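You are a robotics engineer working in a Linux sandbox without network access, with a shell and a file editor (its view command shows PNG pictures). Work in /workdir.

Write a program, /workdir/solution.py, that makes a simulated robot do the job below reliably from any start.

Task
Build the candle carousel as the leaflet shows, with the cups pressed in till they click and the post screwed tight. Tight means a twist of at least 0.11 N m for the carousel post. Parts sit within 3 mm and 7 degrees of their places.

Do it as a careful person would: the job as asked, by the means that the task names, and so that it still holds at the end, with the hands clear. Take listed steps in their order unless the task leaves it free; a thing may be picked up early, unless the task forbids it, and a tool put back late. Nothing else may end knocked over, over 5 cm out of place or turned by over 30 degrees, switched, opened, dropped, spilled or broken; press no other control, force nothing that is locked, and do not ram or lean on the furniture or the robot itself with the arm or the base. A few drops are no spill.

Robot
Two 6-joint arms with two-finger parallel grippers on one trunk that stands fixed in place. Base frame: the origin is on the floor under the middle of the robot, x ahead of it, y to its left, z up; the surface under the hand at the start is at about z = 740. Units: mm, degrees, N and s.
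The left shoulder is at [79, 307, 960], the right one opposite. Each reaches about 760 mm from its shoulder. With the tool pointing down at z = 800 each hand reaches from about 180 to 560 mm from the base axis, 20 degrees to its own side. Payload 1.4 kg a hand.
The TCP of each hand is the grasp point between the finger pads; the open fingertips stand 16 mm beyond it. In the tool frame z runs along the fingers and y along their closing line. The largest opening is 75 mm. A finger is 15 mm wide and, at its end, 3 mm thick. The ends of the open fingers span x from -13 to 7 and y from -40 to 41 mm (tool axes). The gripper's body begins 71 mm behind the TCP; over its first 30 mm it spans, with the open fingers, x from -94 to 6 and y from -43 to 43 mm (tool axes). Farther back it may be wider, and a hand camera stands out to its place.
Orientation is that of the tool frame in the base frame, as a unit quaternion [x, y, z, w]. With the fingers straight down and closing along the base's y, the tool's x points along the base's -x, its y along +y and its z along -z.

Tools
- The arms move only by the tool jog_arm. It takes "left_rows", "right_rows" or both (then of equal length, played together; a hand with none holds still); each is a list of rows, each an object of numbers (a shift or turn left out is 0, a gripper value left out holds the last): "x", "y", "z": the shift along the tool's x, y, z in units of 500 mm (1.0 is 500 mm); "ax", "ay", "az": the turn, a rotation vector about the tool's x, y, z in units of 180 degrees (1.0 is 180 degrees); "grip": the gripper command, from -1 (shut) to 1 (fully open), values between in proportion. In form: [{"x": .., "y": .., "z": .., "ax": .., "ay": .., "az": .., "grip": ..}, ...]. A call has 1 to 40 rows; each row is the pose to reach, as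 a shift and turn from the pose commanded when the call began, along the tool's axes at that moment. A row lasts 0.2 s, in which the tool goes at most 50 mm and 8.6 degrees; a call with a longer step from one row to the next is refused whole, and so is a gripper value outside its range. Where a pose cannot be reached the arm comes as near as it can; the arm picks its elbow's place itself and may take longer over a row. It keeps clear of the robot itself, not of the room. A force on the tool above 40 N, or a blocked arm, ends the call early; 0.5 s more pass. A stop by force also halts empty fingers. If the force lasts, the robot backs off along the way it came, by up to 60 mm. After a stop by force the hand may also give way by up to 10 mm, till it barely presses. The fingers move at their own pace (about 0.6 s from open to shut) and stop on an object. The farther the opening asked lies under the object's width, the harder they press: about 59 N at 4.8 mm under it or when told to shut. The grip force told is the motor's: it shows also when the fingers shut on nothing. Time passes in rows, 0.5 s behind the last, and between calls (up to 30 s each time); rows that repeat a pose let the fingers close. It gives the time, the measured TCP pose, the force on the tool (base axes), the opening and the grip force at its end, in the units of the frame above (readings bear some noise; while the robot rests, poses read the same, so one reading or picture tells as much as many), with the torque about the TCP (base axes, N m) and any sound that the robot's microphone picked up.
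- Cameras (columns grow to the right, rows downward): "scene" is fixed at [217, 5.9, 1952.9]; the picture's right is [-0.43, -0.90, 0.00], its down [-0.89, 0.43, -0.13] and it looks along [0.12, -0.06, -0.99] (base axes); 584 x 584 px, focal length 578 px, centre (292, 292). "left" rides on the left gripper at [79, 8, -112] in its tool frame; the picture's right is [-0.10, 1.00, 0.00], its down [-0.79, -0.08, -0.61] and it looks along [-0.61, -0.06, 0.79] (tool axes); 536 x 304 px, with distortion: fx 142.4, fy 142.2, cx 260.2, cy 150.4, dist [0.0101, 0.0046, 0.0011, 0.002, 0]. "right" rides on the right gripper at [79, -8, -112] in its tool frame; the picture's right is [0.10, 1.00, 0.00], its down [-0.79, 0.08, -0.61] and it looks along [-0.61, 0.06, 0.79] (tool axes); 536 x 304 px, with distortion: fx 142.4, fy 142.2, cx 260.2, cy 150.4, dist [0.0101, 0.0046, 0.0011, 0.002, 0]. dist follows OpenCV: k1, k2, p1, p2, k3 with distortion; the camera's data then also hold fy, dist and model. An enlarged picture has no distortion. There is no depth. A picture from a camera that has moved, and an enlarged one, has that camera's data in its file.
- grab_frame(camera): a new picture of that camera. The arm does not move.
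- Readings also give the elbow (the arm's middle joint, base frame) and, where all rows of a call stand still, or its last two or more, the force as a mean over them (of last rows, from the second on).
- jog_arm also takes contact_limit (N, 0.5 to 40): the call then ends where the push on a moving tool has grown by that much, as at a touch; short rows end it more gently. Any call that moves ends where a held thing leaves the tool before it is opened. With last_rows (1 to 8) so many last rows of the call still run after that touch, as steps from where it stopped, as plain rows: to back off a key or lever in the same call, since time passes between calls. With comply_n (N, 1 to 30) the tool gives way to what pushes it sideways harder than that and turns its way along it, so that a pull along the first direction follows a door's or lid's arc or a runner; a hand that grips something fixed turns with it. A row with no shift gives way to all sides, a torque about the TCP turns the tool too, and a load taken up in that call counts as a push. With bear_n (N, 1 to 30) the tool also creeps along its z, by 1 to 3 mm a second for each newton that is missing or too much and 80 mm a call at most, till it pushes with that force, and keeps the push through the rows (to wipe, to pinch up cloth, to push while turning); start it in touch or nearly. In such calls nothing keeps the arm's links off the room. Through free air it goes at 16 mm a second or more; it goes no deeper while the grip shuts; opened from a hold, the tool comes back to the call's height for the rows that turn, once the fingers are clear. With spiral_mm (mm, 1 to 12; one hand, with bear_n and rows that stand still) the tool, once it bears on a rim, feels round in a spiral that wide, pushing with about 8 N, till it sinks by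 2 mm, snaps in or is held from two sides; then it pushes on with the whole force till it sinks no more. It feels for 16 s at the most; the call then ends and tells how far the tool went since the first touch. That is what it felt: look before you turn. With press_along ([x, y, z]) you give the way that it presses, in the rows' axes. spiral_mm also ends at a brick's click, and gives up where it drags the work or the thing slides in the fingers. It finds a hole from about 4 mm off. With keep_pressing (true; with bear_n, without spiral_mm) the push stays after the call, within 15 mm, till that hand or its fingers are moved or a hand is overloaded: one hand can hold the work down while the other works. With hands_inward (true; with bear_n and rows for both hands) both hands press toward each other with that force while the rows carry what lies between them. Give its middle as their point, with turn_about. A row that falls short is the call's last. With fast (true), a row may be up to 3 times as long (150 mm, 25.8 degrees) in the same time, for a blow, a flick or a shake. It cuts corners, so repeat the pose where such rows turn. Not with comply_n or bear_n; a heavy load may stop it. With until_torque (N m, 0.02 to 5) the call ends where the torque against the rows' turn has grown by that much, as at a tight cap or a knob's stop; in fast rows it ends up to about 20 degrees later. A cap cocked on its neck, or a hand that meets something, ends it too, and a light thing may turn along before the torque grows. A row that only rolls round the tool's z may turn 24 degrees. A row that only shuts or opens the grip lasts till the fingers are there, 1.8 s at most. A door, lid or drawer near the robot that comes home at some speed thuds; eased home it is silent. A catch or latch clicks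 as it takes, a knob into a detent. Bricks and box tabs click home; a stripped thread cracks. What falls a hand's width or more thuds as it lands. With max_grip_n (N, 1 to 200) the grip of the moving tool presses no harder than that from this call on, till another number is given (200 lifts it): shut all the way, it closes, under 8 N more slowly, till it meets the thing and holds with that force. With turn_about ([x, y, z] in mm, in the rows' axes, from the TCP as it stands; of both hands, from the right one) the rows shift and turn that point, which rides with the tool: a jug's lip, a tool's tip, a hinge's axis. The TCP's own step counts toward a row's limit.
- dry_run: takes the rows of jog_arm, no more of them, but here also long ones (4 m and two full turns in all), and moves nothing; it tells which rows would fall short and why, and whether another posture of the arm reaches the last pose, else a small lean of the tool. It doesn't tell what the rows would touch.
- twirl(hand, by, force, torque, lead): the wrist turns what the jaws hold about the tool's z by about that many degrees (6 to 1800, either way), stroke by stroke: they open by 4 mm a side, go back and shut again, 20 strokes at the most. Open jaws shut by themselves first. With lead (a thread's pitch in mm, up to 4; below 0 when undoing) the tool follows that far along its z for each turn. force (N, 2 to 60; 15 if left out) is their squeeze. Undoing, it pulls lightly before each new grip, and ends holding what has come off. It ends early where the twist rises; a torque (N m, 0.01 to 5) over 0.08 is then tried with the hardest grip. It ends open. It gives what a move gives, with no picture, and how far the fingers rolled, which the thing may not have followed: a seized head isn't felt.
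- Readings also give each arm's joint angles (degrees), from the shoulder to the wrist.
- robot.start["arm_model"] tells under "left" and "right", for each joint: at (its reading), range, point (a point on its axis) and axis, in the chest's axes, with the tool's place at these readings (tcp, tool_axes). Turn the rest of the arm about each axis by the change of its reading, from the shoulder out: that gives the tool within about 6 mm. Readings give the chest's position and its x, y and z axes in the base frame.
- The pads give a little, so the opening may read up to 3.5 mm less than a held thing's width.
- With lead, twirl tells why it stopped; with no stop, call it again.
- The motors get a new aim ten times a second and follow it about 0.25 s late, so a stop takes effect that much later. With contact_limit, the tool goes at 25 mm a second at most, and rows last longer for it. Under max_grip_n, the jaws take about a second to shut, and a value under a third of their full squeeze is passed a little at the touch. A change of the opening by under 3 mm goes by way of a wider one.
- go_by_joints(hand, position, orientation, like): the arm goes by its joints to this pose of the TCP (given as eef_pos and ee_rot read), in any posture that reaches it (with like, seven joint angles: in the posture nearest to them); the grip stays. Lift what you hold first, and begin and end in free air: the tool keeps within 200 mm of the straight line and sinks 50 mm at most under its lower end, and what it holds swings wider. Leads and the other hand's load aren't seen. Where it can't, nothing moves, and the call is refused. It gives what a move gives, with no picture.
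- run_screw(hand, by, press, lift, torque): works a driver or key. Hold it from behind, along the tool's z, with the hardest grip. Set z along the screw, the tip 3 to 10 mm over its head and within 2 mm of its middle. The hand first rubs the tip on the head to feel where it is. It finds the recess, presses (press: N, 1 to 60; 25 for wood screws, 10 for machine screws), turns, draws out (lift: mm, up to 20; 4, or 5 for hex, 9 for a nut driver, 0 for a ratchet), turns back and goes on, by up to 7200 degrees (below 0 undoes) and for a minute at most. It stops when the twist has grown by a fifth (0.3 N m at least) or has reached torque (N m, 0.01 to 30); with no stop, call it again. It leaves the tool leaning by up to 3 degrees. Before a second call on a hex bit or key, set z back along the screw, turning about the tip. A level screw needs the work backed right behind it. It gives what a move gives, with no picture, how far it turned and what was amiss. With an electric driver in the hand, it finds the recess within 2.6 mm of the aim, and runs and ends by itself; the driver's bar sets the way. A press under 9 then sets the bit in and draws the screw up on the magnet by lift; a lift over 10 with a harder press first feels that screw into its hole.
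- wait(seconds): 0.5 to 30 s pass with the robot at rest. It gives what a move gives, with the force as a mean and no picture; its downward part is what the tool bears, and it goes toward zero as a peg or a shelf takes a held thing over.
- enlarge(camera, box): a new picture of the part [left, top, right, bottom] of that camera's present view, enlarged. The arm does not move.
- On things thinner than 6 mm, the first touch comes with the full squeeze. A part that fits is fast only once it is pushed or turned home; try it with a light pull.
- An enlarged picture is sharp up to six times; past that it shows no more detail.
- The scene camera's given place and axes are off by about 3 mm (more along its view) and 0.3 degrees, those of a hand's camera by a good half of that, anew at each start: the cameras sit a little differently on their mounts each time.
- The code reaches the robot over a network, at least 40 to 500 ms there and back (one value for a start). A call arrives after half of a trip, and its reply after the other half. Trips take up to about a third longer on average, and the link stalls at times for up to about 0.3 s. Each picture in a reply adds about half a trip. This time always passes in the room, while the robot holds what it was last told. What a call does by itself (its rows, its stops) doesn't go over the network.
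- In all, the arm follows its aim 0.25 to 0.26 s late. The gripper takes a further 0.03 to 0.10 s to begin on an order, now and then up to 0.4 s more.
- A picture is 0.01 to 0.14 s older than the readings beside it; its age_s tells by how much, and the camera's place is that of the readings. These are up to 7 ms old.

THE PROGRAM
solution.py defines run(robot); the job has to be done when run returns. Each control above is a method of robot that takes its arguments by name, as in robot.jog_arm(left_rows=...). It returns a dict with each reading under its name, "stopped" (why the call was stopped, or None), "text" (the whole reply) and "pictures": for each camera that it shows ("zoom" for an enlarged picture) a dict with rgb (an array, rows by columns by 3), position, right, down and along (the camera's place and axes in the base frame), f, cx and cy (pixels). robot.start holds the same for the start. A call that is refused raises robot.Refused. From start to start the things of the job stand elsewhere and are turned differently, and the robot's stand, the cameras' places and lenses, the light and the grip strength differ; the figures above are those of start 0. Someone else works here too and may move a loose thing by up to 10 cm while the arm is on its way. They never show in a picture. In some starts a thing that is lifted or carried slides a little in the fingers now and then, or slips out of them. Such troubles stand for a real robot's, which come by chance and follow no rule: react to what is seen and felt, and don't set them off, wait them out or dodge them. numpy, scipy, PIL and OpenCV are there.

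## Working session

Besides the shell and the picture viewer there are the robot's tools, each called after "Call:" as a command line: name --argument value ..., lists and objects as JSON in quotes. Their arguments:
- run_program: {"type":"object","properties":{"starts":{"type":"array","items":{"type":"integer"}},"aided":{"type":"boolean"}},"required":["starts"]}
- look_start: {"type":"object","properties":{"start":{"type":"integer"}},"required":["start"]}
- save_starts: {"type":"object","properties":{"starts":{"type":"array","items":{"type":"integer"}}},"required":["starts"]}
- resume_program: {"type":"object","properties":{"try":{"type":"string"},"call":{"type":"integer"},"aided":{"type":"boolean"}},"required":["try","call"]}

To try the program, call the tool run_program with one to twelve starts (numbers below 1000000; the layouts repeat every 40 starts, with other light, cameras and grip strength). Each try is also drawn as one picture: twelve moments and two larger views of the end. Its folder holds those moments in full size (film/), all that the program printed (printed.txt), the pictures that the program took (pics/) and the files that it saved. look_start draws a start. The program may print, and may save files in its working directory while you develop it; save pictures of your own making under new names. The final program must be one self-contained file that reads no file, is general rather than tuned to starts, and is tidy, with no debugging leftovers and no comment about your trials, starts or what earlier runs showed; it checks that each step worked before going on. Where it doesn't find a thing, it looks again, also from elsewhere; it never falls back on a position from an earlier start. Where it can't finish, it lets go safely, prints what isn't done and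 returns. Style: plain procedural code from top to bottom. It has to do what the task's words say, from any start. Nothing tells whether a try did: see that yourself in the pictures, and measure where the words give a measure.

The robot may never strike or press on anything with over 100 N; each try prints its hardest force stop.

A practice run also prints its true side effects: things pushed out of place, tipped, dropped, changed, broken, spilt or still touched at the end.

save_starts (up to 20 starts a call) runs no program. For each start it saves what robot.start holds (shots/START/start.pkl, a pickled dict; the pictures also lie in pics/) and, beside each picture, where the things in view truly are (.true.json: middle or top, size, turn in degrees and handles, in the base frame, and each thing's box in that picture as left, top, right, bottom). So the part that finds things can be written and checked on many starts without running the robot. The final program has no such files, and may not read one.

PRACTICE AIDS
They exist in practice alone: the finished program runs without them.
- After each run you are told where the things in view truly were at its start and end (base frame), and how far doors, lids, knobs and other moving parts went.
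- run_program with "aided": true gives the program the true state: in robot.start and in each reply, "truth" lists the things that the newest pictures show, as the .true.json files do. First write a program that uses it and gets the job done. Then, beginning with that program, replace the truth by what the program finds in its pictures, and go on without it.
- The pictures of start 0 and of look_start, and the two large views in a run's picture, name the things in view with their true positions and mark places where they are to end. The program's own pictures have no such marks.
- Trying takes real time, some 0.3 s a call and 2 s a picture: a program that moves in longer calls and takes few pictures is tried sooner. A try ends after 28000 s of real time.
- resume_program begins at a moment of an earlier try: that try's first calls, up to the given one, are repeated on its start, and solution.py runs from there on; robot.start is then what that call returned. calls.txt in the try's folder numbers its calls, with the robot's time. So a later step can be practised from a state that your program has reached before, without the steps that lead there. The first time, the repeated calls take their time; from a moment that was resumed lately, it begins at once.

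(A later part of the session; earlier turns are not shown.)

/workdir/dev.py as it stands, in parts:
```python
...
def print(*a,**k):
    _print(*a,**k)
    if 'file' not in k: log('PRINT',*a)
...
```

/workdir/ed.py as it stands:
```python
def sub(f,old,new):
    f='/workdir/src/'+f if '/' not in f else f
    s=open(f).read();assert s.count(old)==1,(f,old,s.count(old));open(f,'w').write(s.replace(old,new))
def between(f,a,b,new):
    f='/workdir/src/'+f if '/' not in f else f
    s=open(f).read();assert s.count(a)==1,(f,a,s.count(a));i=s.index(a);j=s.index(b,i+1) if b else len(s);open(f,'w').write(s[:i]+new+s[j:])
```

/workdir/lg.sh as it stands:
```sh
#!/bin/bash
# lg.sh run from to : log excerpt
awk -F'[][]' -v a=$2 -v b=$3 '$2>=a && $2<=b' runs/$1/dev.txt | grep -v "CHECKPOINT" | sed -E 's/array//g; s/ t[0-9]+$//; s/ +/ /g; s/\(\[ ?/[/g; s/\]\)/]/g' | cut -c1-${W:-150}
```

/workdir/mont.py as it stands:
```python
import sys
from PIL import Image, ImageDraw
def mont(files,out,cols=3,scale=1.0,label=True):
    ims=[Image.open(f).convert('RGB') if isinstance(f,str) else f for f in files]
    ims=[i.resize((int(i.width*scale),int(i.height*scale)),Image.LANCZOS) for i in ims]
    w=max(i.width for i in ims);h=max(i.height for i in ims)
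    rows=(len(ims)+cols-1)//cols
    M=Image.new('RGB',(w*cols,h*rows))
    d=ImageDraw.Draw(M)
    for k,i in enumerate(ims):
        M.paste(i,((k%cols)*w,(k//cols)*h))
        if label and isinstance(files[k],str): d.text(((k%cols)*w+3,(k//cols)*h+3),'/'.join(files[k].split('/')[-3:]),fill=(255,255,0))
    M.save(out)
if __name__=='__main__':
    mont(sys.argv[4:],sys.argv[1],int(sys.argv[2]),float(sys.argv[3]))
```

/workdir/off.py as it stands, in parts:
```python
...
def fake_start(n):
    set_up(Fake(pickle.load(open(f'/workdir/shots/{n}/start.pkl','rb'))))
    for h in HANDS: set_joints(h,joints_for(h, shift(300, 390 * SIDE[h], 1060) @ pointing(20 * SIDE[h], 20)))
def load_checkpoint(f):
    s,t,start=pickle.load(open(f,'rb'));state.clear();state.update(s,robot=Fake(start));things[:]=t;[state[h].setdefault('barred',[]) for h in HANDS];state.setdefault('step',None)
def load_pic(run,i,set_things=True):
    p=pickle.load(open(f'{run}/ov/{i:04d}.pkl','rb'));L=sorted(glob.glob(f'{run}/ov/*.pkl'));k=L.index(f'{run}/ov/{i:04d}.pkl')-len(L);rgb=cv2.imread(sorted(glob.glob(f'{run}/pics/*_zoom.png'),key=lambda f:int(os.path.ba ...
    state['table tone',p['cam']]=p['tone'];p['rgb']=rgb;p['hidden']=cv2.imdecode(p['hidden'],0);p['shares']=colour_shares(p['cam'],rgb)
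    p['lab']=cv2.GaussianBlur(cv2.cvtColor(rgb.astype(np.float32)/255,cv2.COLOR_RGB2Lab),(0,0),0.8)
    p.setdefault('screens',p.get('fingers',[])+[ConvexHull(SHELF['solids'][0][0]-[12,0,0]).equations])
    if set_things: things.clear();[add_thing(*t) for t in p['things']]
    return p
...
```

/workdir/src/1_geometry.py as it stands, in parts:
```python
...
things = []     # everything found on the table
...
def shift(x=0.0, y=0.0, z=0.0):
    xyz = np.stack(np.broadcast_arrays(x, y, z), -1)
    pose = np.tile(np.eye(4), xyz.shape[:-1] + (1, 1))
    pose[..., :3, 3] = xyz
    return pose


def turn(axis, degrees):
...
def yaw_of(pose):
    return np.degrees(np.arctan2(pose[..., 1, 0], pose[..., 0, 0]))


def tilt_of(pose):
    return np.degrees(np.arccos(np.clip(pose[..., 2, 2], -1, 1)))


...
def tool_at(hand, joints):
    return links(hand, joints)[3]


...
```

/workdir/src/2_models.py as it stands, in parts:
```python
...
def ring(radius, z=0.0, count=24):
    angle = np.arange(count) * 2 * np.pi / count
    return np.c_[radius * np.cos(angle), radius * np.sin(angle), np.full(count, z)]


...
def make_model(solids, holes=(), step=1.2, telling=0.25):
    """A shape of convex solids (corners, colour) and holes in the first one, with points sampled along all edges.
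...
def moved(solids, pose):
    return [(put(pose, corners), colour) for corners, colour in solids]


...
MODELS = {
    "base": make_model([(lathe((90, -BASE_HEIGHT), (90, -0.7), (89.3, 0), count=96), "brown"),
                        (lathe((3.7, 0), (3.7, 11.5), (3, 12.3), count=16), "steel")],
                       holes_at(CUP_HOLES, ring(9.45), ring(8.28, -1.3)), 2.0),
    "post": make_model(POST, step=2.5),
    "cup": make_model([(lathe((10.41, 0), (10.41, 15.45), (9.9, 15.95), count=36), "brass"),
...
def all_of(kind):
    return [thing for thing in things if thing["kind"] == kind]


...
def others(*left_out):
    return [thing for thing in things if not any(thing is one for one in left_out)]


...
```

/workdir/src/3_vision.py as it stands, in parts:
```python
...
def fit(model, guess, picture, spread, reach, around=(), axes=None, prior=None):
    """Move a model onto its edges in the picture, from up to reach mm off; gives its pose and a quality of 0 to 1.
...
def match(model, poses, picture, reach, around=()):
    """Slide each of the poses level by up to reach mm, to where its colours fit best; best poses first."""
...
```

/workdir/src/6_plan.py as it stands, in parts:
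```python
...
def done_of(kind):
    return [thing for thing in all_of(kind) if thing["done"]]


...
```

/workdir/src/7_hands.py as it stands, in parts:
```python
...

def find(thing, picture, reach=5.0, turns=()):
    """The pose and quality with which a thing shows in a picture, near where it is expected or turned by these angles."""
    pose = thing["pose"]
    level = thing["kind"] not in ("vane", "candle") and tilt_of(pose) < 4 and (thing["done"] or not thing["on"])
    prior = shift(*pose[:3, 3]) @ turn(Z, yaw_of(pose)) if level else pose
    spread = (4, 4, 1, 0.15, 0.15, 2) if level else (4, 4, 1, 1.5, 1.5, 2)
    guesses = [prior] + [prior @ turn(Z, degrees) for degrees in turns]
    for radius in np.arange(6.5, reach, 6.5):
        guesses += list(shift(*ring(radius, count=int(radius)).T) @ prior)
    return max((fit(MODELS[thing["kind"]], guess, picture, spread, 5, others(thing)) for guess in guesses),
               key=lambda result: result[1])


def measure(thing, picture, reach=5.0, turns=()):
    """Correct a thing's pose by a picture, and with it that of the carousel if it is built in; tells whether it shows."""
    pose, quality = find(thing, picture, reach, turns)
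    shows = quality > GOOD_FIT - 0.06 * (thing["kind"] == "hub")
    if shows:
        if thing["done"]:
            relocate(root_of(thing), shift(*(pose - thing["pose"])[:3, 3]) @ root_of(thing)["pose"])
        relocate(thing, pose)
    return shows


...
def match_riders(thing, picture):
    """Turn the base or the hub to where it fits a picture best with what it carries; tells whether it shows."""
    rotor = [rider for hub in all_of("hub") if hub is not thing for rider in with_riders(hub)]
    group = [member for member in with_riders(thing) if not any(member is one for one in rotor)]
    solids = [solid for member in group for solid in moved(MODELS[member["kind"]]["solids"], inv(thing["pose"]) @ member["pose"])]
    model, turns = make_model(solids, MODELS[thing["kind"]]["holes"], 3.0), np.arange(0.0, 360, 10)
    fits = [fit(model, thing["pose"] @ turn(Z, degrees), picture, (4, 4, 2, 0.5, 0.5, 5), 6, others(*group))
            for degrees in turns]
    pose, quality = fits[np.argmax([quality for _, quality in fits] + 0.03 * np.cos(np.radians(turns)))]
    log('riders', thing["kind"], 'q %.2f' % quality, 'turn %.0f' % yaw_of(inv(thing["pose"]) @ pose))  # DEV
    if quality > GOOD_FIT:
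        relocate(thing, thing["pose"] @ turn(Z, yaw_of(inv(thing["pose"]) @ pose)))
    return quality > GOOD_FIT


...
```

View /tmp/m.png

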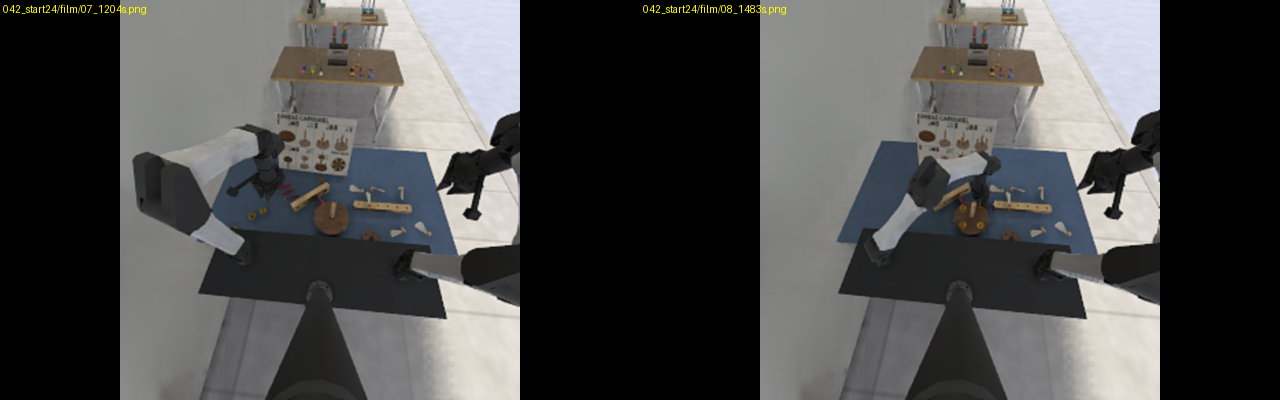

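```bash
cd /workdir && cat > /tmp/miss.py <<'E'
exec(open('/workdir/off.py').read())
import re
fake_start(0)
allm=[]
for run in sorted(glob.glob('runs/04[012]_start*')):
    try: rec=pickle.load(open(run+'/moves.pkl','rb'))
    except Exception as e: continue
    lines=open(run+'/dev.txt').read().split('\n')
    see={}
    for l in lines:
        m=re.match(r'\[(\d+)\] (\w+) (\w+)',l)
        if m and m[2] in('see','load'): see.setdefault(int(m[1]),m[2]+m[3])
    loads=sorted(c for c,v in see.items() if v.startswith('load'))
    pushed=sorted(int(m[1]) for l in lines if (m:=re.match(r'\[(\d+)\] pushed',l)))
    for hand,q0,goal,s0,s1,q,call_,n in rec:
        if call_+1 in see and any(0<p-call_<16 for p in pushed) and any(0<call_-c<10 for c in loads) and not any(0<=p-call_<=1 for p in pushed):
            d=(tool_at(hand,q)-tool_at(hand,goal))[:3,3]
            allm.append((norm(d*[1,1,.6]),run,call_,d.round(1),see[call_+1]))
m=np.array([a[0] for a in allm]);print(len(m),np.percentile(m,[50,90,99,99.7]))
for a in sorted(allm,key=lambda a:-a[0])[:25]: print('%.1f'%a[0],*a[1:])
E
python /tmp/miss.py
```

```text
1305 [1.33 2.56 4.16 4.8 ]
7.0 runs/042_start21 558 [ 2.4 -4.6  7.9] seecup
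4.9 runs/040_start44 448 [4.3 1.4 3.1] seebase
4.9 runs/042_start20 111 [-2.7  1.5 -6.3] loadpost
4.8 runs/040_start50 433 [-4.2  1.4 -3.2] loadcup
4.8 runs/042_start25 322 [-0.7  2.8 -6.4] seebase
4.5 runs/042_start23 298 [3.5 0.8 4.5] seebase
4.5 runs/042_start21 555 [-1.2  3.  -5.1] loadcandle
4.4 runs/040_start44 446 [-3.3 -1.5 -4.3] seebase
4.4 runs/042_start28 515 [0.9 4.  2.5] loadcup
4.4 runs/042_start22 414 [-2.7  2.3 -4.2] seebase
4.3 runs/042_start21 482 [1.1 0.6 6.9] loadcandle
4.3 runs/040_start55 416 [-2.3  1.2 -5.6] seecup
4.2 runs/042_start21 845 [ 2.1  3.6 -0.5] loadvane
4.2 runs/042_start29 305 [-3.1  1.8 -3.6] seebase
4.0 runs/040_start42 709 [-3.8 -0.8 -1.8] loadvane
4.0 runs/042_start27 471 [-1.7  0.8 -6. ] seecup
3.9 runs/042_start22 482 [-3.4 -0.7 -3.2] seebase
3.9 runs/042_start22 584 [-3.2  2.  -1.9] loadcandle
3.9 runs/042_start25 912 [-3.3  1.  -3.1] loadvane
3.9 runs/042_start28 577 [-2.   2.8 -3. ] seecup
3.9 runs/042_start25 382 [-0.2  2.1 -5.4] seebase
3.9 runs/040_start55 987 [-3.8  0.2 -0.6] loadvane
3.8 runs/042_start21 560 [-1.4  2.6 -4.1] seecup
3.8 runs/040_start44 116 [ 2.  -0.8  5.3] loadpost
3.8 runs/042_start23 661 [-2.6 -2.5 -1.5] loadvane
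```

```bash
cd /workdir && W=190 ./lg.sh 042_start22 470 500 | grep -v "TEXT jog_arm head pan, tilt: \[[-0-9., ]*\]$" | cut -c1-260 | head -40; echo ------; W=190 ./lg.sh 042_start29 360 480 | grep -v "TEXT jog_arm head pan, tilt: \[[-0-9., ]*\]$" | grep -v "see base" | cut -c1-260 | head -60
```

```text
[470] see base q 0.80 at [528.8 44.1 759.4] [47.8 -0.1 -0.2] d [ 1.4 0.1 -1.2] rot 0.3
[472] see base q 0.88 at [526.9 46.3 759.4] [48.3 -0.2 -0.3] d [-1.9 2.1 0. ] rot 0.5
[474] see base q 0.87 at [527. 46.5 759.5] [48.2 -0.2 -0.2] d [0.1 0.3 0.1] rot 0.2
[476] load cup q 0.66 first 0.65 change [-0.1 -0.1 -0.3 0. 2.3 -0.1] w 19.6
[477] see base q 0.83 at [527.5 46.2 759.6] [48.1 -0.2 -0. ] d [ 0.4 -0.4 0.1] rot 0.1
[479] see base q 0.74 at [528.9 44.6 759.3] [47.8 -0.2 -0.1] d [ 1.5 -1.5 -0.3] rot 0.3
[481] see base q 0.77 at [528.6 44.6 759.6] [47.8 -0.3 -0.1] d [-0.3 0. 0.3] rot 0.1
[483] see base q 0.81 at [527.2 46.8 759.5] [48.2 -0.3 -0.1] d [-1.4 2.2 -0.1] rot 0.4
[487] pushed cup 14.0 gap 6.3 height nan clicks False [-6.8, -3.0, 13.8]
[489] STOP jog_arm stopped in row 11 (right hand): the arm was blocked; the commanded pose is now the measured one
[489] TEXT jog_arm stops so far: 1 | stopped in row 11 (right hand): the arm was blocked; the commanded pose is now the measured one
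[489] TROUBLE the right arm was stopped: stopped in row 11 (right hand): the arm was blocked; the commanded pose is now the measured one 
[490] TEXT wait stops so far: 1
[491] TEXT jog_arm stops so far: 1
[491] seat costs [86.]
[491] table cost 74.0 [ 358.59 -220. 753.3 ] -39.0 45.0
[492] TEXT jog_arm stops so far: 1
[493] load cup q 0.78 first 0.76 change [-0. -0. -0. -0.1 -0.1 0.2] w 19.6
[494] see base q 0.90 at [527.3 46.2 759.6] [48.3 -0.1 -0.2] d [ 0.1 -0.6 0.1] rot 0.2
[495] TEXT jog_arm stops so far: 1
[496] see base q 0.88 at [528.6 44.5 759.5] [48. -0.1 -0.2] d [ 1.3 -1.7 -0.1] rot 0.3
[497] TEXT jog_arm stops so far: 1
[498] see base q 0.89 at [529.1 44.4 759.1] [47.8 -0. -0.2] d [ 0.6 -0. -0.4] rot 0.2
[499] TEXT jog_arm stops so far: 1
[500] load cup q 0.67 first 0.67 change [-0.2 0.1 0.9 -0. -2.1 0.1] w 19.6
------
[360] load cup q 0.79 first 0.79 change [-0.5 0.1 0.1 0.6 -0.3 0. ] w 19.7
[360] seat costs [7.]
[360] route 120 4
[362] load cup q 0.82 first 0.82 change [ 0.3 0. -0.3 -0.1 0.4 0.1] w 19.7
[369] load cup q 0.82 first 0.82 change [ 0. -0. -0.1 -0.1 0. 0. ] w 19.7
[379] pushed cup 14.0 gap 7.6 height nan clicks False [1.6, -4.0, 12.3]
[381] pushed cup 19.599999999999998 gap 5.8 height nan clicks False [-0.7, 0.7, 20.3]
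[383] pushed cup 25.2 gap 4.3 height nan clicks False [-0.8, 1.3, 25.1]
[386] load cup q 0.78 first 0.78 change [-0.1 0. -0.1 -0.4 0.1 -0. ] w 19.7
[397] pushed cup 14.0 gap 7.3 height nan clicks False [1.1, -2.2, 12.8]
[399] pushed cup 19.599999999999998 gap 5.9 height nan clicks False [-0.2, 1.0, 17.7]
[401] pushed cup 25.2 gap 4.3 height nan clicks False [-0.2, -0.3, 24.6]
[404] load cup q 0.78 first 0.78 change [-0. -0. -0. -0. -0.3 0. ] w 19.7
[415] pushed cup 14.0 gap 7.9 height nan clicks False [0.5, -1.4, 12.7]
[417] pushed cup 19.599999999999998 gap 6.0 height nan clicks False [-1.1, 0.0, 20.2]
[419] pushed cup 25.2 gap 4.6 height nan clicks False [-0.6, 2.0, 26.9]
[422] load cup q 0.79 first 0.79 change [ 0. 0. -0.1 -0.2 -0. -0. ] w 19.7
[433] pushed cup 14.0 gap 7.7 height nan clicks False [0.5, 1.0, 10.5]
[435] pushed cup 19.599999999999998 gap 6.1 height nan clicks False [-0.7, 2.8, 18.2]
[437] pushed cup 25.2 gap 4.7 height nan clicks False [-3.1, 3.9, 24.2]
[440] load cup q 0.77 first 0.77 change [-0. -0. 0.1 0.2 0. 0.1] w 19.7
[446] pushed cup 14.0 gap 8.0 height nan clicks False [0.1, 0.6, 10.9]
[448] pushed cup 19.599999999999998 gap 6.0 height nan clicks False [0.2, -0.2, 20.3]
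[450] pushed cup 25.2 gap 4.2 height nan clicks False [1.4, -0.8, 25.9]
[453] load cup q 0.76 first 0.76 change [-0. -0. -0.1 0.1 -0.6 0. ] w 19.7
[463] pushed cup 14.0 gap 7.1 height nan clicks False [0.4, -0.7, 12.2]
[465] pushed cup 19.599999999999998 gap 5.6 height nan clicks False [1.5, -2.8, 20.7]
[467] pushed cup 25.2 gap 4.8 height nan clicks False [1.5, -2.7, 24.6]
[468] TROUBLE the cup does not go into its seat 
[474] recognise base pic 474 [338. -61. 757.] q 0.63 ([333.3, -62.7, 757. ], [70., -10., -7.])
[474] riders base q 0.86 turn -11
[474] seat costs [51.]
[475] route 120 5
[478] load cup q 0.81 first 0.81 change [-0. 0. 0. 0.1 -0.2 0. ] w 19.7
```

```bash
cd /workdir && W=190 ./lg.sh 042_start29 300 500 | grep -v "TEXT jog_arm head pan, tilt: \[[-0-9., ]*\]$" | cut -c1-160 | awk 'NR<45 || (NR>95)' | head -90; ls runs/042_start29/ov | awk -F_ '$1>=360 && $1<=480' | grep png | tr '\n' ' '
```

```text
[301] load cup q 0.80 first 0.80 change [-0.3 0. 1.1 0.7 0.1 0. ] w 19.7
[301] seat costs [ 2. 12. 3.]
[303] load cup q 0.76 first 0.76 change [ 0.3 0. -0.3 0. 0.4 0.1] w 19.7
[304] see base q 0.85 at [334.8 -56.9 759.7] [59.7 0.2 0.1] d [-3.8 2.4 -1.1] rot 0.3
[306] see base q 0.95 at [334.8 -57.5 760. ] [59.7 0.3 0.1] d [-0. -0.6 0.3] rot 0.1
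[308] see base q 0.89 at [335.3 -57.3 759.9] [59.7 0.2 0. ] d [ 0.5 0.3 -0.1] rot 0.1
[310] load cup q 0.78 first 0.78 change [ 0. -0. -0. -0.1 0.1 0.1] w 19.7
[311] see base q 0.94 at [334.8 -57.4 759.5] [59.8 0.3 0. ] d [-0.5 -0.1 -0.4] rot 0.1
[314] TEXT jog_arm heard: snap
[314] pushed cup 14.0 gap 5.4 height nan clicks True [-2.1, 2.1, 8.7]
[320] recognise cup pic 320 [516. -28. 755.] q 0.72 ([516.1, -28.1, 754.7], [-3., -0., 1.])
[320] plan cup right 4 pick 5 onward 5 finish 5 best pick 5 best finish 4 turn 0.0 tilts 11 10
[323] see cup q 0.73 at [515.7 -30. 752.3] [-2.7 -0. 0.1] d [-0.4 -2. -0.5] rot 0.9
[326] see cup q 0.73 at [515.5 -30.2 750.9] [-2.6 -0. 0.1] d [-0.2 -0.2 -1.4] rot 0.1
[332] load cup q 0.72 first 0.72 change [ 2.5 -0. -1.4 0.3 0. 0.1] w 19.7
[332] seat costs [10. 12.]
[334] load cup q 0.69 first 0.69 change [ 0.2 -0. -0.4 -0. 0.1 -0. ] w 19.7
[335] see base q 0.88 at [337.7 -57.6 761.3] [60.3 -0. 0.1] d [ 2.9 -0.2 1.7] rot 0.7
[337] see base q 0.96 at [338. -58.2 761.2] [60.3 -0.1 0.1] d [ 0.3 -0.6 -0.1] rot 0.0
[339] load cup q 0.69 first 0.69 change [-0. 0. 0. -0.1 -0.1 0. ] w 19.7
[340] see base q 0.95 at [337.7 -57.8 761.1] [60.3 -0. 0.1] d [-0.2 0.4 -0.1] rot 0.0
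[342] see base q 0.95 at [338.1 -58.1 761.2] [60.3 0. 0.2] d [ 0.4 -0.3 0.1] rot 0.1
[344] TEXT jog_arm heard: snap
[344] pushed cup 14.0 gap 2.4 height nan clicks True [-0.2, -1.2, 13.4]
[350] recognise cup pic 350 [380. 219. 755.] q 0.83 ([377.3, 219.1, 753.1], [-1., 1., 0.])
[350] plan cup left 5 pick 0 onward 6 finish 6 best pick 0 best finish 6 turn 0.0 tilts 1 0
[353] see cup q 0.71 at [378.9 219.7 749.6] [-0.7 -0. -0. ] d [ 1.6 0.6 -1.5] rot 0.6
[356] see cup q 0.72 at [378.6 219.3 748.9] [-0.7 -0. -0. ] d [-0.3 -0.4 -0.7] rot 0.0
[360] load cup q 0.79 first 0.79 change [-0.5 0.1 0.1 0.6 -0.3 0. ] w 19.7
[360] seat costs [7.]
[360] route 120 4
[362] load cup q 0.82 first 0.82 change [ 0.3 0. -0.3 -0.1 0.4 0.1] w 19.7
[363] see base q 0.96 at [337.3 -61.2 760.2] [59.2 0.1 0.1] d [-0.8 -3.1 -1. ] rot 1.1
[365] see base q 0.94 at [337.3 -61.3 760. ] [59.3 0.1 0.1] d [-0.1 -0.1 -0.3] rot 0.1
[367] see base q 0.93 at [338.6 -60.4 759.9] [59.5 0.1 0.1] d [ 1.3 0.9 -0. ] rot 0.1
[369] load cup q 0.82 first 0.82 change [ 0. -0. -0.1 -0.1 0. 0. ] w 19.7
[370] see base q 0.97 at [338.6 -60.3 760.1] [59.7 0.1 0.1] d [-0. 0.1 0.2] rot 0.3
[372] see base q 0.96 at [339. -59.8 760.2] [60.2 0.1 0.1] d [0.5 0.5 0.1] rot 0.5
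[374] see base q 0.89 at [339. -59.9 760. ] [63.6 0.1 0.1] d [ 0. -0.1 -0.2] rot 3.4
[376] see base q 0.99 at [339.4 -59.7 760.3] [64. 0.1 0.1] d [0.3 0.2 0.2] rot 0.4
[379] pushed cup 14.0 gap 7.6 height nan clicks False [1.6, -4.0, 12.3]
[381] pushed cup 19.599999999999998 gap 5.8 height nan clicks False [-0.7, 0.7, 20.3]
[383] pushed cup 25.2 gap 4.3 height nan clicks False [-0.8, 1.3, 25.1]
[386] load cup q 0.78 first 0.78 change [-0.1 0. -0.1 -0.4 0.1 -0. ] w 19.7
[496] TEXT jog_arm heard: snap
[496] pushed cup 14.0 gap 5.3 height nan clicks True [-0.8, 2.9, 11.1]
0360_148_load.png 0362_149_load.png 0363_150_base.png 0365_151_base.png 0367_152_base.png 0369_153_load.png 0370_154_base.png 0372_155_base.png 0374_156_base.png 0376_157_base.png 0386_158_load.png 0387_159_base.png 0389_160_base.png 0391_161_base.png 0393_162_base.png 0404_163_load.png 0405_164_base.png 0407_165_base.png 0409_166_base.png 0411_167_base.png 0422_168_load.png 0423_169_base.png 0425_170_base.png 0427_171_base.png 0429_172_base.png 0440_173_load.png 0441_174_base.png 0443_175_base.png 0453_176_load.png 0454_177_base.png 0456_178_base.png 0458_179_base.png 0460_180_base.png 0474_181_base.png 0478_182_load.png 0479_183_base.png 
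```

```bash
cd /workdir && cd runs/042_start29/ov && python /workdir/mont.py /tmp/m.png 3 1.0 0363_150_base.png 0372_155_base.png 0376_157_base.png 0411_167_base.png 0460_180_base.png 0479_183_base.png; cd /workdir;  W=190 ./lg.sh 042_start29 384 500 | grep -E "see base" | cut -c1-130
```

```text
[387] see base q 1.00 at [337.5 -60.6 760.3] [64.2 0.1 0.1] d [-1.9 -0.8 0.1] rot 0.2
[389] see base q 0.99 at [337.3 -60.7 760.3] [64.1 0.1 0.1] d [-0.1 -0.2 0. ] rot 0.1
[391] see base q 0.99 at [337.4 -60.8 760.3] [64.2 0.1 0.1] d [ 0.1 -0.1 0. ] rot 0.1
[393] see base q 0.94 at [337.6 -61. 760.4] [64.2 0.1 0.1] d [ 0.2 -0.2 0. ] rot 0.0
[405] see base q 0.98 at [338.7 -59.9 760.1] [64. 0.1 0.1] d [ 1.1 1.1 -0.2] rot 0.2
[407] see base q 0.99 at [339.3 -59.4 760.4] [63.8 0.1 0.1] d [0.6 0.5 0.3] rot 0.2
[409] see base q 1.00 at [338.2 -60.4 760.4] [63.9 0.1 0.1] d [-1. -1. -0.] rot 0.0
[411] see base q 1.00 at [337.9 -60.4 760.2] [63.9 0.1 0.1] d [-0.4 0. -0.2] rot 0.1
[423] see base q 0.98 at [336.9 -60.4 760.3] [63.6 0.1 0.1] d [-1. 0. 0.1] rot 0.3
[425] see base q 0.90 at [337.3 -61.2 760.7] [68.2 0.1 0.1] d [ 0.4 -0.8 0.4] rot 4.5
[427] see base q 0.83 at [339.3 -59.2 760.3] [68.2 0.1 0.1] d [ 2. 2. -0.4] rot 0.0
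[429] see base q 0.99 at [339. -59.7 760.4] [68. 0.1 0.1] d [-0.3 -0.5 0.1] rot 0.2
[441] see base q 0.94 at [339.4 -59.1 760.4] [68.1 0.1 0.2] d [0.4 0.7 0. ] rot 0.1
[443] see base q 0.93 at [338.1 -60. 760.3] [68.6 0.1 0.1] d [-1.3 -0.9 -0.1] rot 0.6
[454] see base q 0.99 at [338.9 -59.2 760.4] [68.5 0.1 0.1] d [0.8 0.7 0.1] rot 0.2
[456] see base q 1.00 at [337.9 -60.9 760.4] [68.2 0.1 0.1] d [-0.9 -1.6 0. ] rot 0.3
[458] see base q 0.98 at [338.7 -60.2 760.2] [68.3 0.1 0.2] d [ 0.8 0.7 -0.2] rot 0.2
[460] see base q 1.00 at [337.6 -60.8 760.8] [68.2 0.1 0.1] d [-1.2 -0.6 0.5] rot 0.1
[479] see base q 0.87 at [337.6 -61. 760.3] [59.3 0.1 0.1] d [ 4.9 2.1 -0.5] rot 0.4
[481] see base q 0.92 at [339.5 -60.1 760.4] [59.4 0.1 0.1] d [1.9 1. 0.1] rot 0.1
[483] see base q 0.96 at [339.5 -60. 760.3] [59.5 0.1 0.1] d [ 0. 0. -0.1] rot 0.1
[486] see base q 1.00 at [338.9 -59.9 760. ] [59.6 0.1 0.1] d [-0.7 0.2 -0.3] rot 0.1
[488] see base q 0.99 at [337.6 -60.8 760.2] [59.5 0.1 0.1] d [-1.3 -0.9 0.2] rot 0.1
[490] see base q 1.00 at [337.2 -60.9 760.3] [59.6 0.1 0.1] d [-0.4 -0.2 0.1] rot 0.1
[492] see base q 0.94 at [338.1 -61. 760.5] [60. 0.1 0.1] d [ 0.8 -0.1 0.2] rot 0.4
```

View /tmp/m.png

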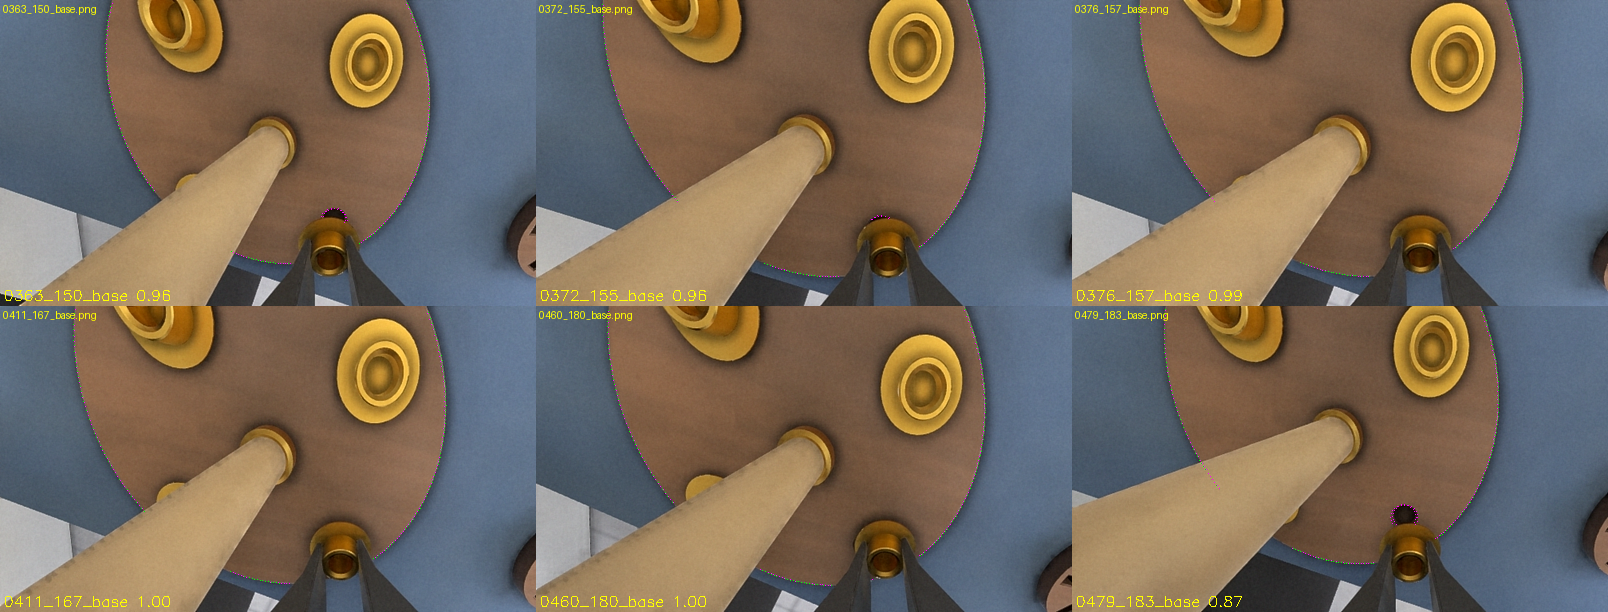

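```bash
cd /workdir && cat src/3_vision.py | sed -n 95,275p; cat ed.py
```

```text
    box = [round(float(value), 1) for value in (*(middle - half), *(middle + half))]
    return develop(camera, state["robot"].enlarge(camera=camera, box=box)["pictures"]["zoom"])


# ---------------------------------------------------------------- fitting a model to the edges in a picture

def behind(planes, eye, points, grow):
    """Which points a convex solid, grown a little, hides from the eye."""
    height = points @ planes[:, :3].T + planes[:, 3] - grow
    rate = (eye - points) @ planes[:, :3].T
    cross = -height / np.where(abs(rate) < 1e-9, 1e-9, rate)
    return np.min(np.where(rate >= 0, cross, 1), -1) > np.max(np.where(rate < 0, cross, 0), -1) + 1e-4


def visible_edges(model, pose, picture, around):
    """The model's edge points that the picture shows, which of them are outline, and the outline's share in view."""
    eye = picture["eye"][:3, 3]
    own_eye = put(inv(pose), [eye])[0]
    front = [np.sum((own_eye - model["point"]) * model[face], 1) > 0 for face in ("first", "second")]
    outline = front[0] != front[1]
    crease = (np.sum(model["first"] * model["second"], 1) < 0.8) | (model["solid"] < 0)
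    index = np.flatnonzero(outline | front[0] & crease)
    for number, planes in enumerate(model["planes"]):
        own = np.maximum(model["solid"][index], 0) == number
        index = index[own | ~behind(planes, own_eye, model["point"][index], -0.05)]
    whole = outline[index].sum()
    pixels = project(picture, put(pose, model["point"][index]))
    index = index[np.all((pixels > 3) & (pixels < np.array(picture["hidden"].shape[::-1]) - 3), 1)]
    for planes in picture["screens"]:
        index = index[~behind(planes, eye, put(pose, model["point"][index]), 1.0)]
    ray = put(pose, [model["middle"]])[0] - eye
    for thing in around:
        other, way = MODELS[thing["kind"]], middle_of(thing) - eye
        if norm(way - ray * np.clip(way @ ray / (ray @ ray), 0, 1)) < other["radius"] + model["radius"]:
            into = inv(thing["pose"])
            for planes in other["planes"]:
                index = index[~behind(planes, put(into, [eye])[0], put(into @ pose, model["point"][index]), 0.5)]
    return index, outline[index], outline[index].sum() / max(whole, 1)


def find_edges(model, pose, picture, index, outline, reach):
    """Look across each edge point for the picture's edge: how far off it lies (mm), and how clear it is."""
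    points = put(pose, model["point"][index])
    sight = points - picture["eye"][:3, 3]
    across = np.cross(model["along"][index] @ pose[:3, :3].T, sight)
    across /= norm(across, axis=1, keepdims=True) + 1e-9
    outward = (model["first"] + model["second"])[index] @ pose[:3, :3].T
    across *= np.where(np.sum(across * outward, 1) < 0, -1, 1)[:, None]
    pixels = project(picture, points)
    normal = project(picture, points + model["along"][index] @ pose[:3, :3].T * 0.01) - pixels
    normal = normal[:, ::-1] * [1, -1] / (norm(normal, axis=1, keepdims=True) + 1e-12)
    per_mm = np.sum((project(picture, points + across * 0.01) - pixels) * normal, 1) * 100
    normal *= np.sign(per_mm)[:, None]
    steps = np.arange(-np.ceil(reach) - 2, np.ceil(reach) + 2.1, 0.5)
    lines = (pixels[:, None] + normal[:, None] * steps[:, None] - 0.5).astype(np.float32)

    def sample(image):
        return cv2.remap(image, lines, None, cv2.INTER_LINEAR, borderMode=cv2.BORDER_REPLICATE)

    lab = sample(picture["lab"])
    slope = norm(lab[:, 2:] - lab[:, :-2], axis=2)
    before, here, after = slope[:, 2:-4], slope[:, 3:-3], slope[:, 4:-2]
    clear = np.minimum(here / 6, 1) * (here >= before) * (here >= after)
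    colours = np.array([colour for _, colour in model["solids"]])[model["solid"][index]]
    for colour in set(colours):
        own, rows = sample(picture["shares"][colour]), outline & (colours == colour)
        clear[rows] *= np.minimum((0.2 + own[rows, :-8]) * (1.4 - own[rows, 8:]), 1)
    hole = model["solid"][index] < 0
    inward = np.sum(across * (model["along"][index] @ turn(Z, 90)[:3, :3].T @ pose[:3, :3].T), 1)
    darker = (lab[:, :-8, 0] - lab[:, 8:, 0]) * np.sign(inward)[:, None]
    clear[hole] *= np.clip(darker[hole] / 8, 0, 1)
    best = np.argmax(clear * np.exp(-(steps[4:-4] / reach) ** 2), 1)
    before, here, after, clear = (a[np.arange(len(best)), best] for a in (before, here, after, clear))
    offset = steps[4:-4][best] + np.clip(0.25 * (before - after) / np.minimum(before - 2 * here + after, -1e-6), -1, 1)
    return points, across, offset / np.maximum(abs(per_mm), 1e-6), clear


def fit(model, guess, picture, spread, reach, around=(), axes=None, prior=None):
    """Move a model onto its edges in the picture, from up to reach mm off; gives its pose and a quality of 0 to 1.

    The spread tells how far it may shift along and turn about the given axes, away from the prior pose.
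    """
    prior = guess if prior is None else prior
    middle = put(guess, [model["middle"]])[0]
    axes = shift(*middle) if axes is None else axes
    pixel = pixel_size(picture, middle)
    lever = np.eye(6)
    lever[:3, 3:] = np.radians(np.cross(axes[:3, 3] - guess[:3, 3], np.eye(3)))
    to_axes = np.kron(np.eye(2), axes[:3, :3].T) @ lever / np.array(spread, float)[:, None]
    firm = to_axes.T @ to_axes
    pose, quality = guess, 0.0
    for search in np.r_[np.geomspace(max(reach / pixel, 2.5), 2.5, 6), 2.0, 2.0]:
        index, outline, share = visible_edges(model, pose, picture, around)
        if outline.sum() < 8:
            return pose, 0.0
        points, across, offset, clear = find_edges(model, pose, picture, index, outline, search)
        jacobian = np.c_[across, np.radians(np.cross(points - pose[:3, 3], across))]
        back = np.r_[prior[:3, 3] - pose[:3, 3], as_step(prior @ inv(pose))[3:]]
        noise = np.hypot(0.15, 0.2 * search * pixel)
        trust = clear * model["length"][index] / 4 * np.where(outline | (model["solid"][index] < 0), 1, 0.3)
        step = np.zeros(6)
        for width in (3, 2, 1.5, 1.5):
            weight = trust / noise ** 2 / (1 + ((offset - jacobian @ step) / (width * noise)) ** 2) ** 2
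            step = np.linalg.solve(jacobian.T @ (jacobian * weight[:, None]) + firm,
                                   jacobian.T @ (weight * offset) + firm @ back)
        pose = pose_of(from_step(step)[:3, :3] @ pose[:3, :3], pose[:3, 3] + step[:3])
        hit = np.minimum(clear * 3, 1) * (abs(offset - jacobian @ step) < max(0.9 * pixel, 0.45))
        counted = model["length"][index] * (outline | (model["solid"][index] < 0))
        quality = hit @ counted / counted.sum() * min(1.0, share / model["telling"])
    return pose, quality


# ---------------------------------------------------------------- searching a picture for a shape

def match(model, poses, picture, reach, around=()):
    """Slide each of the poses level by up to reach mm, to where its colours fit best; best poses first."""
    middles = put(poses, [model["middle"]])[:, 0]
    pixel = pixel_size(picture, middles.mean(0))
    shrink = max(1.0, model["radius"] / pixel / 28)
    corners = project(picture, put(poses, model["corners"])) / shrink
    border = int(np.ceil(reach / pixel / shrink))
    low = np.floor(corners.min((0, 1))) - 3
    size = (np.ceil(corners.max((0, 1))) + 3 - low).astype(int)
    if size.max() > 400:
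        return []
    warp = np.c_[np.eye(2) / shrink, border - low + 0.5 / shrink - 0.5]
    hidden = picture["hidden"].copy()
    colours = sorted({colour for _, colour in model["solids"]})
    for thing in around:
        for points, colour in MODELS[thing["kind"]]["solids"]:
            if colour in colours and thing["kind"] != "leaflet":
                fill(hidden, project(picture, put(thing["pose"], points)), 1)

    def window(image):
        image = cv2.GaussianBlur(image * (1 - hidden), (0, 0), 0.4 * shrink)
        return cv2.warpAffine(image, warp, tuple(size + 2 * border))

    shares = picture["shares"]
    own = sum(shares[colour] for colour in colours if colour != "steel")
    gains = [window(shares[colour] - 0.3 - 0.7 * shares["table"]) for colour in colours] + [window(-0.7 * own)]
    gains += [window(0.3 - own)] if len(model["holes"]) else []
    ends = np.cumsum([len(points) for points, _ in model["solids"]])[:-1]
    found = []
    for pose, middle, pixels in zip(poses, middles, corners - low):
        labels = np.zeros(size[::-1], np.uint8)
        depths = [norm(put(pose, points).mean(0) - picture["eye"][:3, 3]) for points, _ in model["solids"]]
        pieces = np.split(pixels, ends)
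        for k in np.argsort(depths)[::-1]:
            fill(labels, pieces[k], 1 + colours.index(model["solids"][k][1]))
        labels[(cv2.dilate(labels, np.ones((5, 5))) > 0) & (labels == 0)] = len(colours) + 1
        if pose[:3, 2] @ (picture["eye"][:3, 3] - middle) > 0:
            for hole in model["holes"]:
                fill(labels, project(picture, put(pose, hole[-1])) / shrink - low, len(colours) + 2)
        score = sum(cv2.matchTemplate(gain, (labels == 1 + k).astype(np.float32), cv2.TM_CCORR)
                    for k, gain in enumerate(gains))
        _, best, _, place = cv2.minMaxLoc(score)
        pixel_found = project(picture, [middle])[0] + (np.array(place) - border) * shrink
        found.append((best, shift(*(on_level(picture, pixel_found, middle[2]) - middle)) @ pose))
    return [pose for _, pose in sorted(found, key=lambda entry: -entry[0])]


def patches(picture, colour, height, least_area):
    """The patches of one colour on the table that no known thing explains, as pixel count and place."""
    hidden = picture["hidden"].copy()
    for thing in things:
        for points, _ in MODELS[thing["kind"]]["solids"]:
            fill(hidden, project(picture, put(thing["pose"], points)), 1)
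    mask = (picture["shares"][colour] > 0.5) & (cv2.dilate(hidden, np.ones((5, 5))) == 0)
    mask = cv2.morphologyEx(mask.astype(np.uint8), cv2.MORPH_OPEN, np.ones((3, 3)))
    _, _, stats, centres = cv2.connectedComponentsWithStats(mask)
    found = []
    for pixels, centre in zip(stats[1:, cv2.CC_STAT_AREA], centres[1:]):
        place = on_level(picture, centre + 0.5, TABLE + height)
        on_table = np.all((place[:2] > state["table"][0]) & (place[:2] < state["table"][1]))
        if on_table and pixels * pixel_size(picture, place) ** 2 > least_area:
            found.append((pixels, place))
    return found
def sub(f,old,new):
    f='/workdir/src/'+f if '/' not in f else f
    s=open(f).read();assert s.count(old)==1,(f,old,s.count(old));open(f,'w').write(s.replace(old,new))
def between(f,a,b,new):
    f='/workdir/src/'+f if '/' not in f else f
    s=open(f).read();assert s.count(a)==1,(f,a,s.count(a));i=s.index(a);j=s.index(b,i+1) if b else len(s);open(f,'w').write(s[:i]+new+s[j:])
```

```bash
cd /workdir && cp -r src old/src_042b && python - <<'E'
exec(open('ed.py').read())
between('7_hands.py','def find(thing, picture','def measure(','''def joint_model(group):
    """The shape of the first of these things together with the others."""
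    frame = inv(group[0]["pose"])
    solids = [solid for thing in group for solid in moved(MODELS[thing["kind"]]["solids"], frame @ thing["pose"])]
    return make_model(solids, MODELS[group[0]["kind"]]["holes"], 2.0)


def find(thing, picture, reach=5.0, turns=()):
    """The pose and quality with which a thing shows in a picture, near where it is expected or turned by these angles.

    Once cups cover the base's holes, it is they that show how it is turned.
    """
    pose = thing["pose"]
    group = [thing] + [cup for cup in done_of("cup") if cup["on"] is thing]
    model = joint_model(group) if len(group) > 1 else MODELS[thing["kind"]]
    level = thing["kind"] not in ("vane", "candle") and tilt_of(pose) < 4 and (thing["done"] or not thing["on"])
    prior = shift(*pose[:3, 3]) @ turn(Z, yaw_of(pose)) if level else pose
    spread = (4, 4, 1, 0.15, 0.15, 2) if level else (4, 4, 1, 1.5, 1.5, 2)
    guesses = [prior] + [prior @ turn(Z, degrees) for degrees in turns]
    for radius in np.arange(6.5, reach, 6.5):
        guesses += list(shift(*ring(radius, count=int(radius)).T) @ prior)
    return max((fit(model, guess, picture, spread, 5, others(*group)) for guess in guesses), key=lambda result: result[1])


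''')
sub('7_hands.py','''    solids = [solid for member in group for solid in moved(MODELS[member["kind"]]["solids"], inv(thing["pose"]) @ member["pose"])]
    model, turns = make_model(solids, MODELS[thing["kind"]]["holes"], 3.0), np.arange(0.0, 360, 10)
''','''    model, turns = joint_model(group), np.arange(0.0, 360, 10)
''')
E
cat > /tmp/basecups.py <<'E'
exec(open('/workdir/off.py').read())
import re
runs=sys.argv[1:]
for run in runs:
    run='runs/'+run
    load_checkpoint(sorted(glob.glob(run+'/cp*.pkl'),key=os.path.getmtime)[2])
    calls=[int(m[1]) for l in open(run+'/dev.txt') if (m:=re.match(r'\[(\d+)\] see base',l))]
    out=[]
    for i in calls:
        p0=pickle.load(open(f'{run}/ov/{i:04d}.pkl','rb'))
        B=[T for k,T in p0['things'] if k=='base'][0]
        def seated(T):
            e=inv(B)@T
            return abs(norm(e[:2,3])-62.2)<4 and abs(e[2,3]-6)<2.5
        if not any(k=='cup' and seated(T) for k,T in p0['things']): continue
        p=load_pic(run,i)
        base=things[0];base['done']=True
        t=time.time();old,q0=find(base,p);t0=time.time()-t
        n=0
        for c in all_of('cup'):
            if seated(c['pose']): c.update(on=base,done=True);n+=1
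        t=time.time();new,q1=find(base,p);t1=time.time()-t
        print(run[-2:],i,n,'q %.2f %.2f'%(q0,q1),'prior yaw %.1f old %.1f new %.1f'%(yaw_of(B),yaw_of(old),yaw_of(new)),'d',(new-old)[:3,3].round(1),'t %.2f %.2f'%(t0,t1),flush=True)
E
python /tmp/basecups.py 042_start29 | cut -c1-120
```

```text
29 304 1 q 0.85 0.80 prior yaw 59.7 old 59.7 new 59.7 d [-0.   0.  -0.1] t 0.05 0.09
29 306 1 q 0.95 0.88 prior yaw 59.7 old 59.7 new 59.7 d [-0.   0.  -0.1] t 0.05 0.09
29 308 1 q 0.89 0.82 prior yaw 59.7 old 59.7 new 59.7 d [-0.  0. -0.] t 0.05 0.09
29 311 1 q 0.94 0.87 prior yaw 59.7 old 59.8 new 59.8 d [-0.   0.  -0.1] t 0.05 0.09
29 335 2 q 0.87 0.84 prior yaw 59.8 old 60.3 new 59.5 d [-0.2 -0.  -0.3] t 0.06 0.14
29 337 2 q 0.96 0.88 prior yaw 60.3 old 60.3 new 59.5 d [-0.1 -0.1 -0.3] t 0.06 0.13
29 340 2 q 0.95 0.86 prior yaw 60.3 old 60.3 new 59.3 d [-0.2 -0.  -0.4] t 0.06 0.13
29 342 2 q 0.95 0.85 prior yaw 60.3 old 60.3 new 59.4 d [-0.1 -0.2 -0.4] t 0.06 0.13
29 363 3 q 0.94 0.84 prior yaw 60.3 old 59.2 new 59.5 d [ 0.1  0.2 -0. ] t 0.06 0.17
29 365 3 q 0.93 0.86 prior yaw 59.2 old 59.3 new 59.5 d [ 0.2  0.1 -0. ] t 0.06 0.16
29 367 3 q 0.91 0.80 prior yaw 59.3 old 59.5 new 59.7 d [ 0.1  0.1 -0. ] t 0.05 0.16
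29 370 3 q 0.97 0.78 prior yaw 59.5 old 59.7 new 59.9 d [0.  0.2 0. ] t 0.05 0.15
29 372 3 q 0.96 0.82 prior yaw 59.7 old 60.2 new 59.9 d [-0.   0.1  0. ] t 0.05 0.16
29 374 3 q 0.89 0.80 prior yaw 60.2 old 63.6 new 59.9 d [0.  0.1 0. ] t 0.05 0.15
29 376 3 q 0.99 0.82 prior yaw 63.6 old 64.0 new 59.9 d [0.  0.2 0.1] t 0.05 0.15
29 387 3 q 1.00 0.62 prior yaw 64.0 old 64.2 new 65.9 d [0. 0. 0.] t 0.05 0.15
29 389 3 q 0.99 0.61 prior yaw 64.2 old 64.1 new 65.6 d [0.1 0.1 0. ] t 0.05 0.16
29 391 3 q 0.99 0.67 prior yaw 64.1 old 64.2 new 62.0 d [ 0. -0. -0.] t 0.06 0.16
29 393 3 q 0.94 0.59 prior yaw 64.2 old 64.2 new 64.9 d [ 0.  0. -0.] t 0.06 0.16
29 405 3 q 0.98 0.80 prior yaw 64.2 old 64.0 new 59.8 d [0.1 0.3 0.1] t 0.05 0.16
29 407 3 q 0.99 0.83 prior yaw 64.0 old 63.8 new 59.8 d [0.1 0.3 0.1] t 0.05 0.16
29 409 3 q 1.00 0.63 prior yaw 63.8 old 63.9 new 65.8 d [0.  0.1 0. ] t 0.06 0.16
29 411 3 q 1.00 0.83 prior yaw 63.9 old 63.9 new 59.7 d [0.1 0.3 0. ] t 0.06 0.16
29 423 3 q 0.98 0.60 prior yaw 63.9 old 63.6 new 64.7 d [ 0.  0. -0.] t 0.05 0.16
29 425 3 q 0.90 0.67 prior yaw 63.6 old 68.2 new 62.1 d [ 0. -0.  0.] t 0.05 0.15
29 427 3 q 0.83 0.58 prior yaw 68.2 old 68.2 new 66.1 d [0.  0.1 0. ] t 0.05 0.16
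29 429 3 q 0.99 0.64 prior yaw 68.2 old 68.0 new 67.7 d [-0. -0. -0.] t 0.05 0.15
29 441 3 q 0.94 0.61 prior yaw 68.0 old 68.1 new 67.1 d [ 0. -0.  0.] t 0.05 0.16
29 443 3 q 0.93 0.61 prior yaw 68.1 old 68.6 new 66.9 d [ 0.1 -0.  -0. ] t 0.05 0.16
29 454 3 q 0.99 0.61 prior yaw 68.6 old 68.5 new 67.8 d [-0. -0.  0.] t 0.05 0.16
29 456 3 q 1.00 0.62 prior yaw 68.5 old 68.2 new 67.5 d [0. 0. 0.] t 0.06 0.16
29 458 3 q 0.98 0.60 prior yaw 68.2 old 68.3 new 67.1 d [-0.1 -0.1 -0. ] t 0.05 0.15
29 460 3 q 1.00 0.61 prior yaw 68.3 old 68.2 new 67.2 d [ 0. -0. -0.] t 0.06 0.16
29 479 3 q 0.87 0.82 prior yaw 59.8 old 59.3 new 59.5 d [ 0.1  0.1 -0. ] t 0.06 0.16
29 481 3 q 0.90 0.83 prior yaw 59.3 old 59.5 new 59.9 d [ 0.   0.1 -0. ] t 0.05 0.16
29 483 3 q 0.96 0.81 prior yaw 59.4 old 59.5 new 59.8 d [ 0.1  0.2 -0. ] t 0.06 0.17
29 486 3 q 1.00 0.83 prior yaw 59.5 old 59.6 new 59.9 d [ 0.   0.2 -0. ] t 0.06 0.16
29 488 3 q 0.99 0.83 prior yaw 59.6 old 59.5 new 59.7 d [0.1 0.2 0. ] t 0.06 0.16
29 490 3 q 1.00 0.84 prior yaw 59.5 old 59.6 new 59.7 d [0.  0.1 0. ] t 0.06 0.16
29 492 3 q 0.94 0.82 prior yaw 59.6 old 60.0 new 59.7 d [0.1 0.1 0. ] t 0.06 0.16
29 660 4 q 0.99 0.81 prior yaw 60.0 old 60.7 new 59.5 d [-0.2 -0.4  0. ] t 0.06 0.21
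29 668 4 q 0.99 0.84 prior yaw 60.8 old 60.6 new 59.5 d [-0.2 -0.5  0.2] t 0.06 0.21
29 703 4 q 0.89 0.34 prior yaw 60.6 old 61.8 new 60.5 d [ 4.6 -3.6 -2.9] t 0.09 0.23
```

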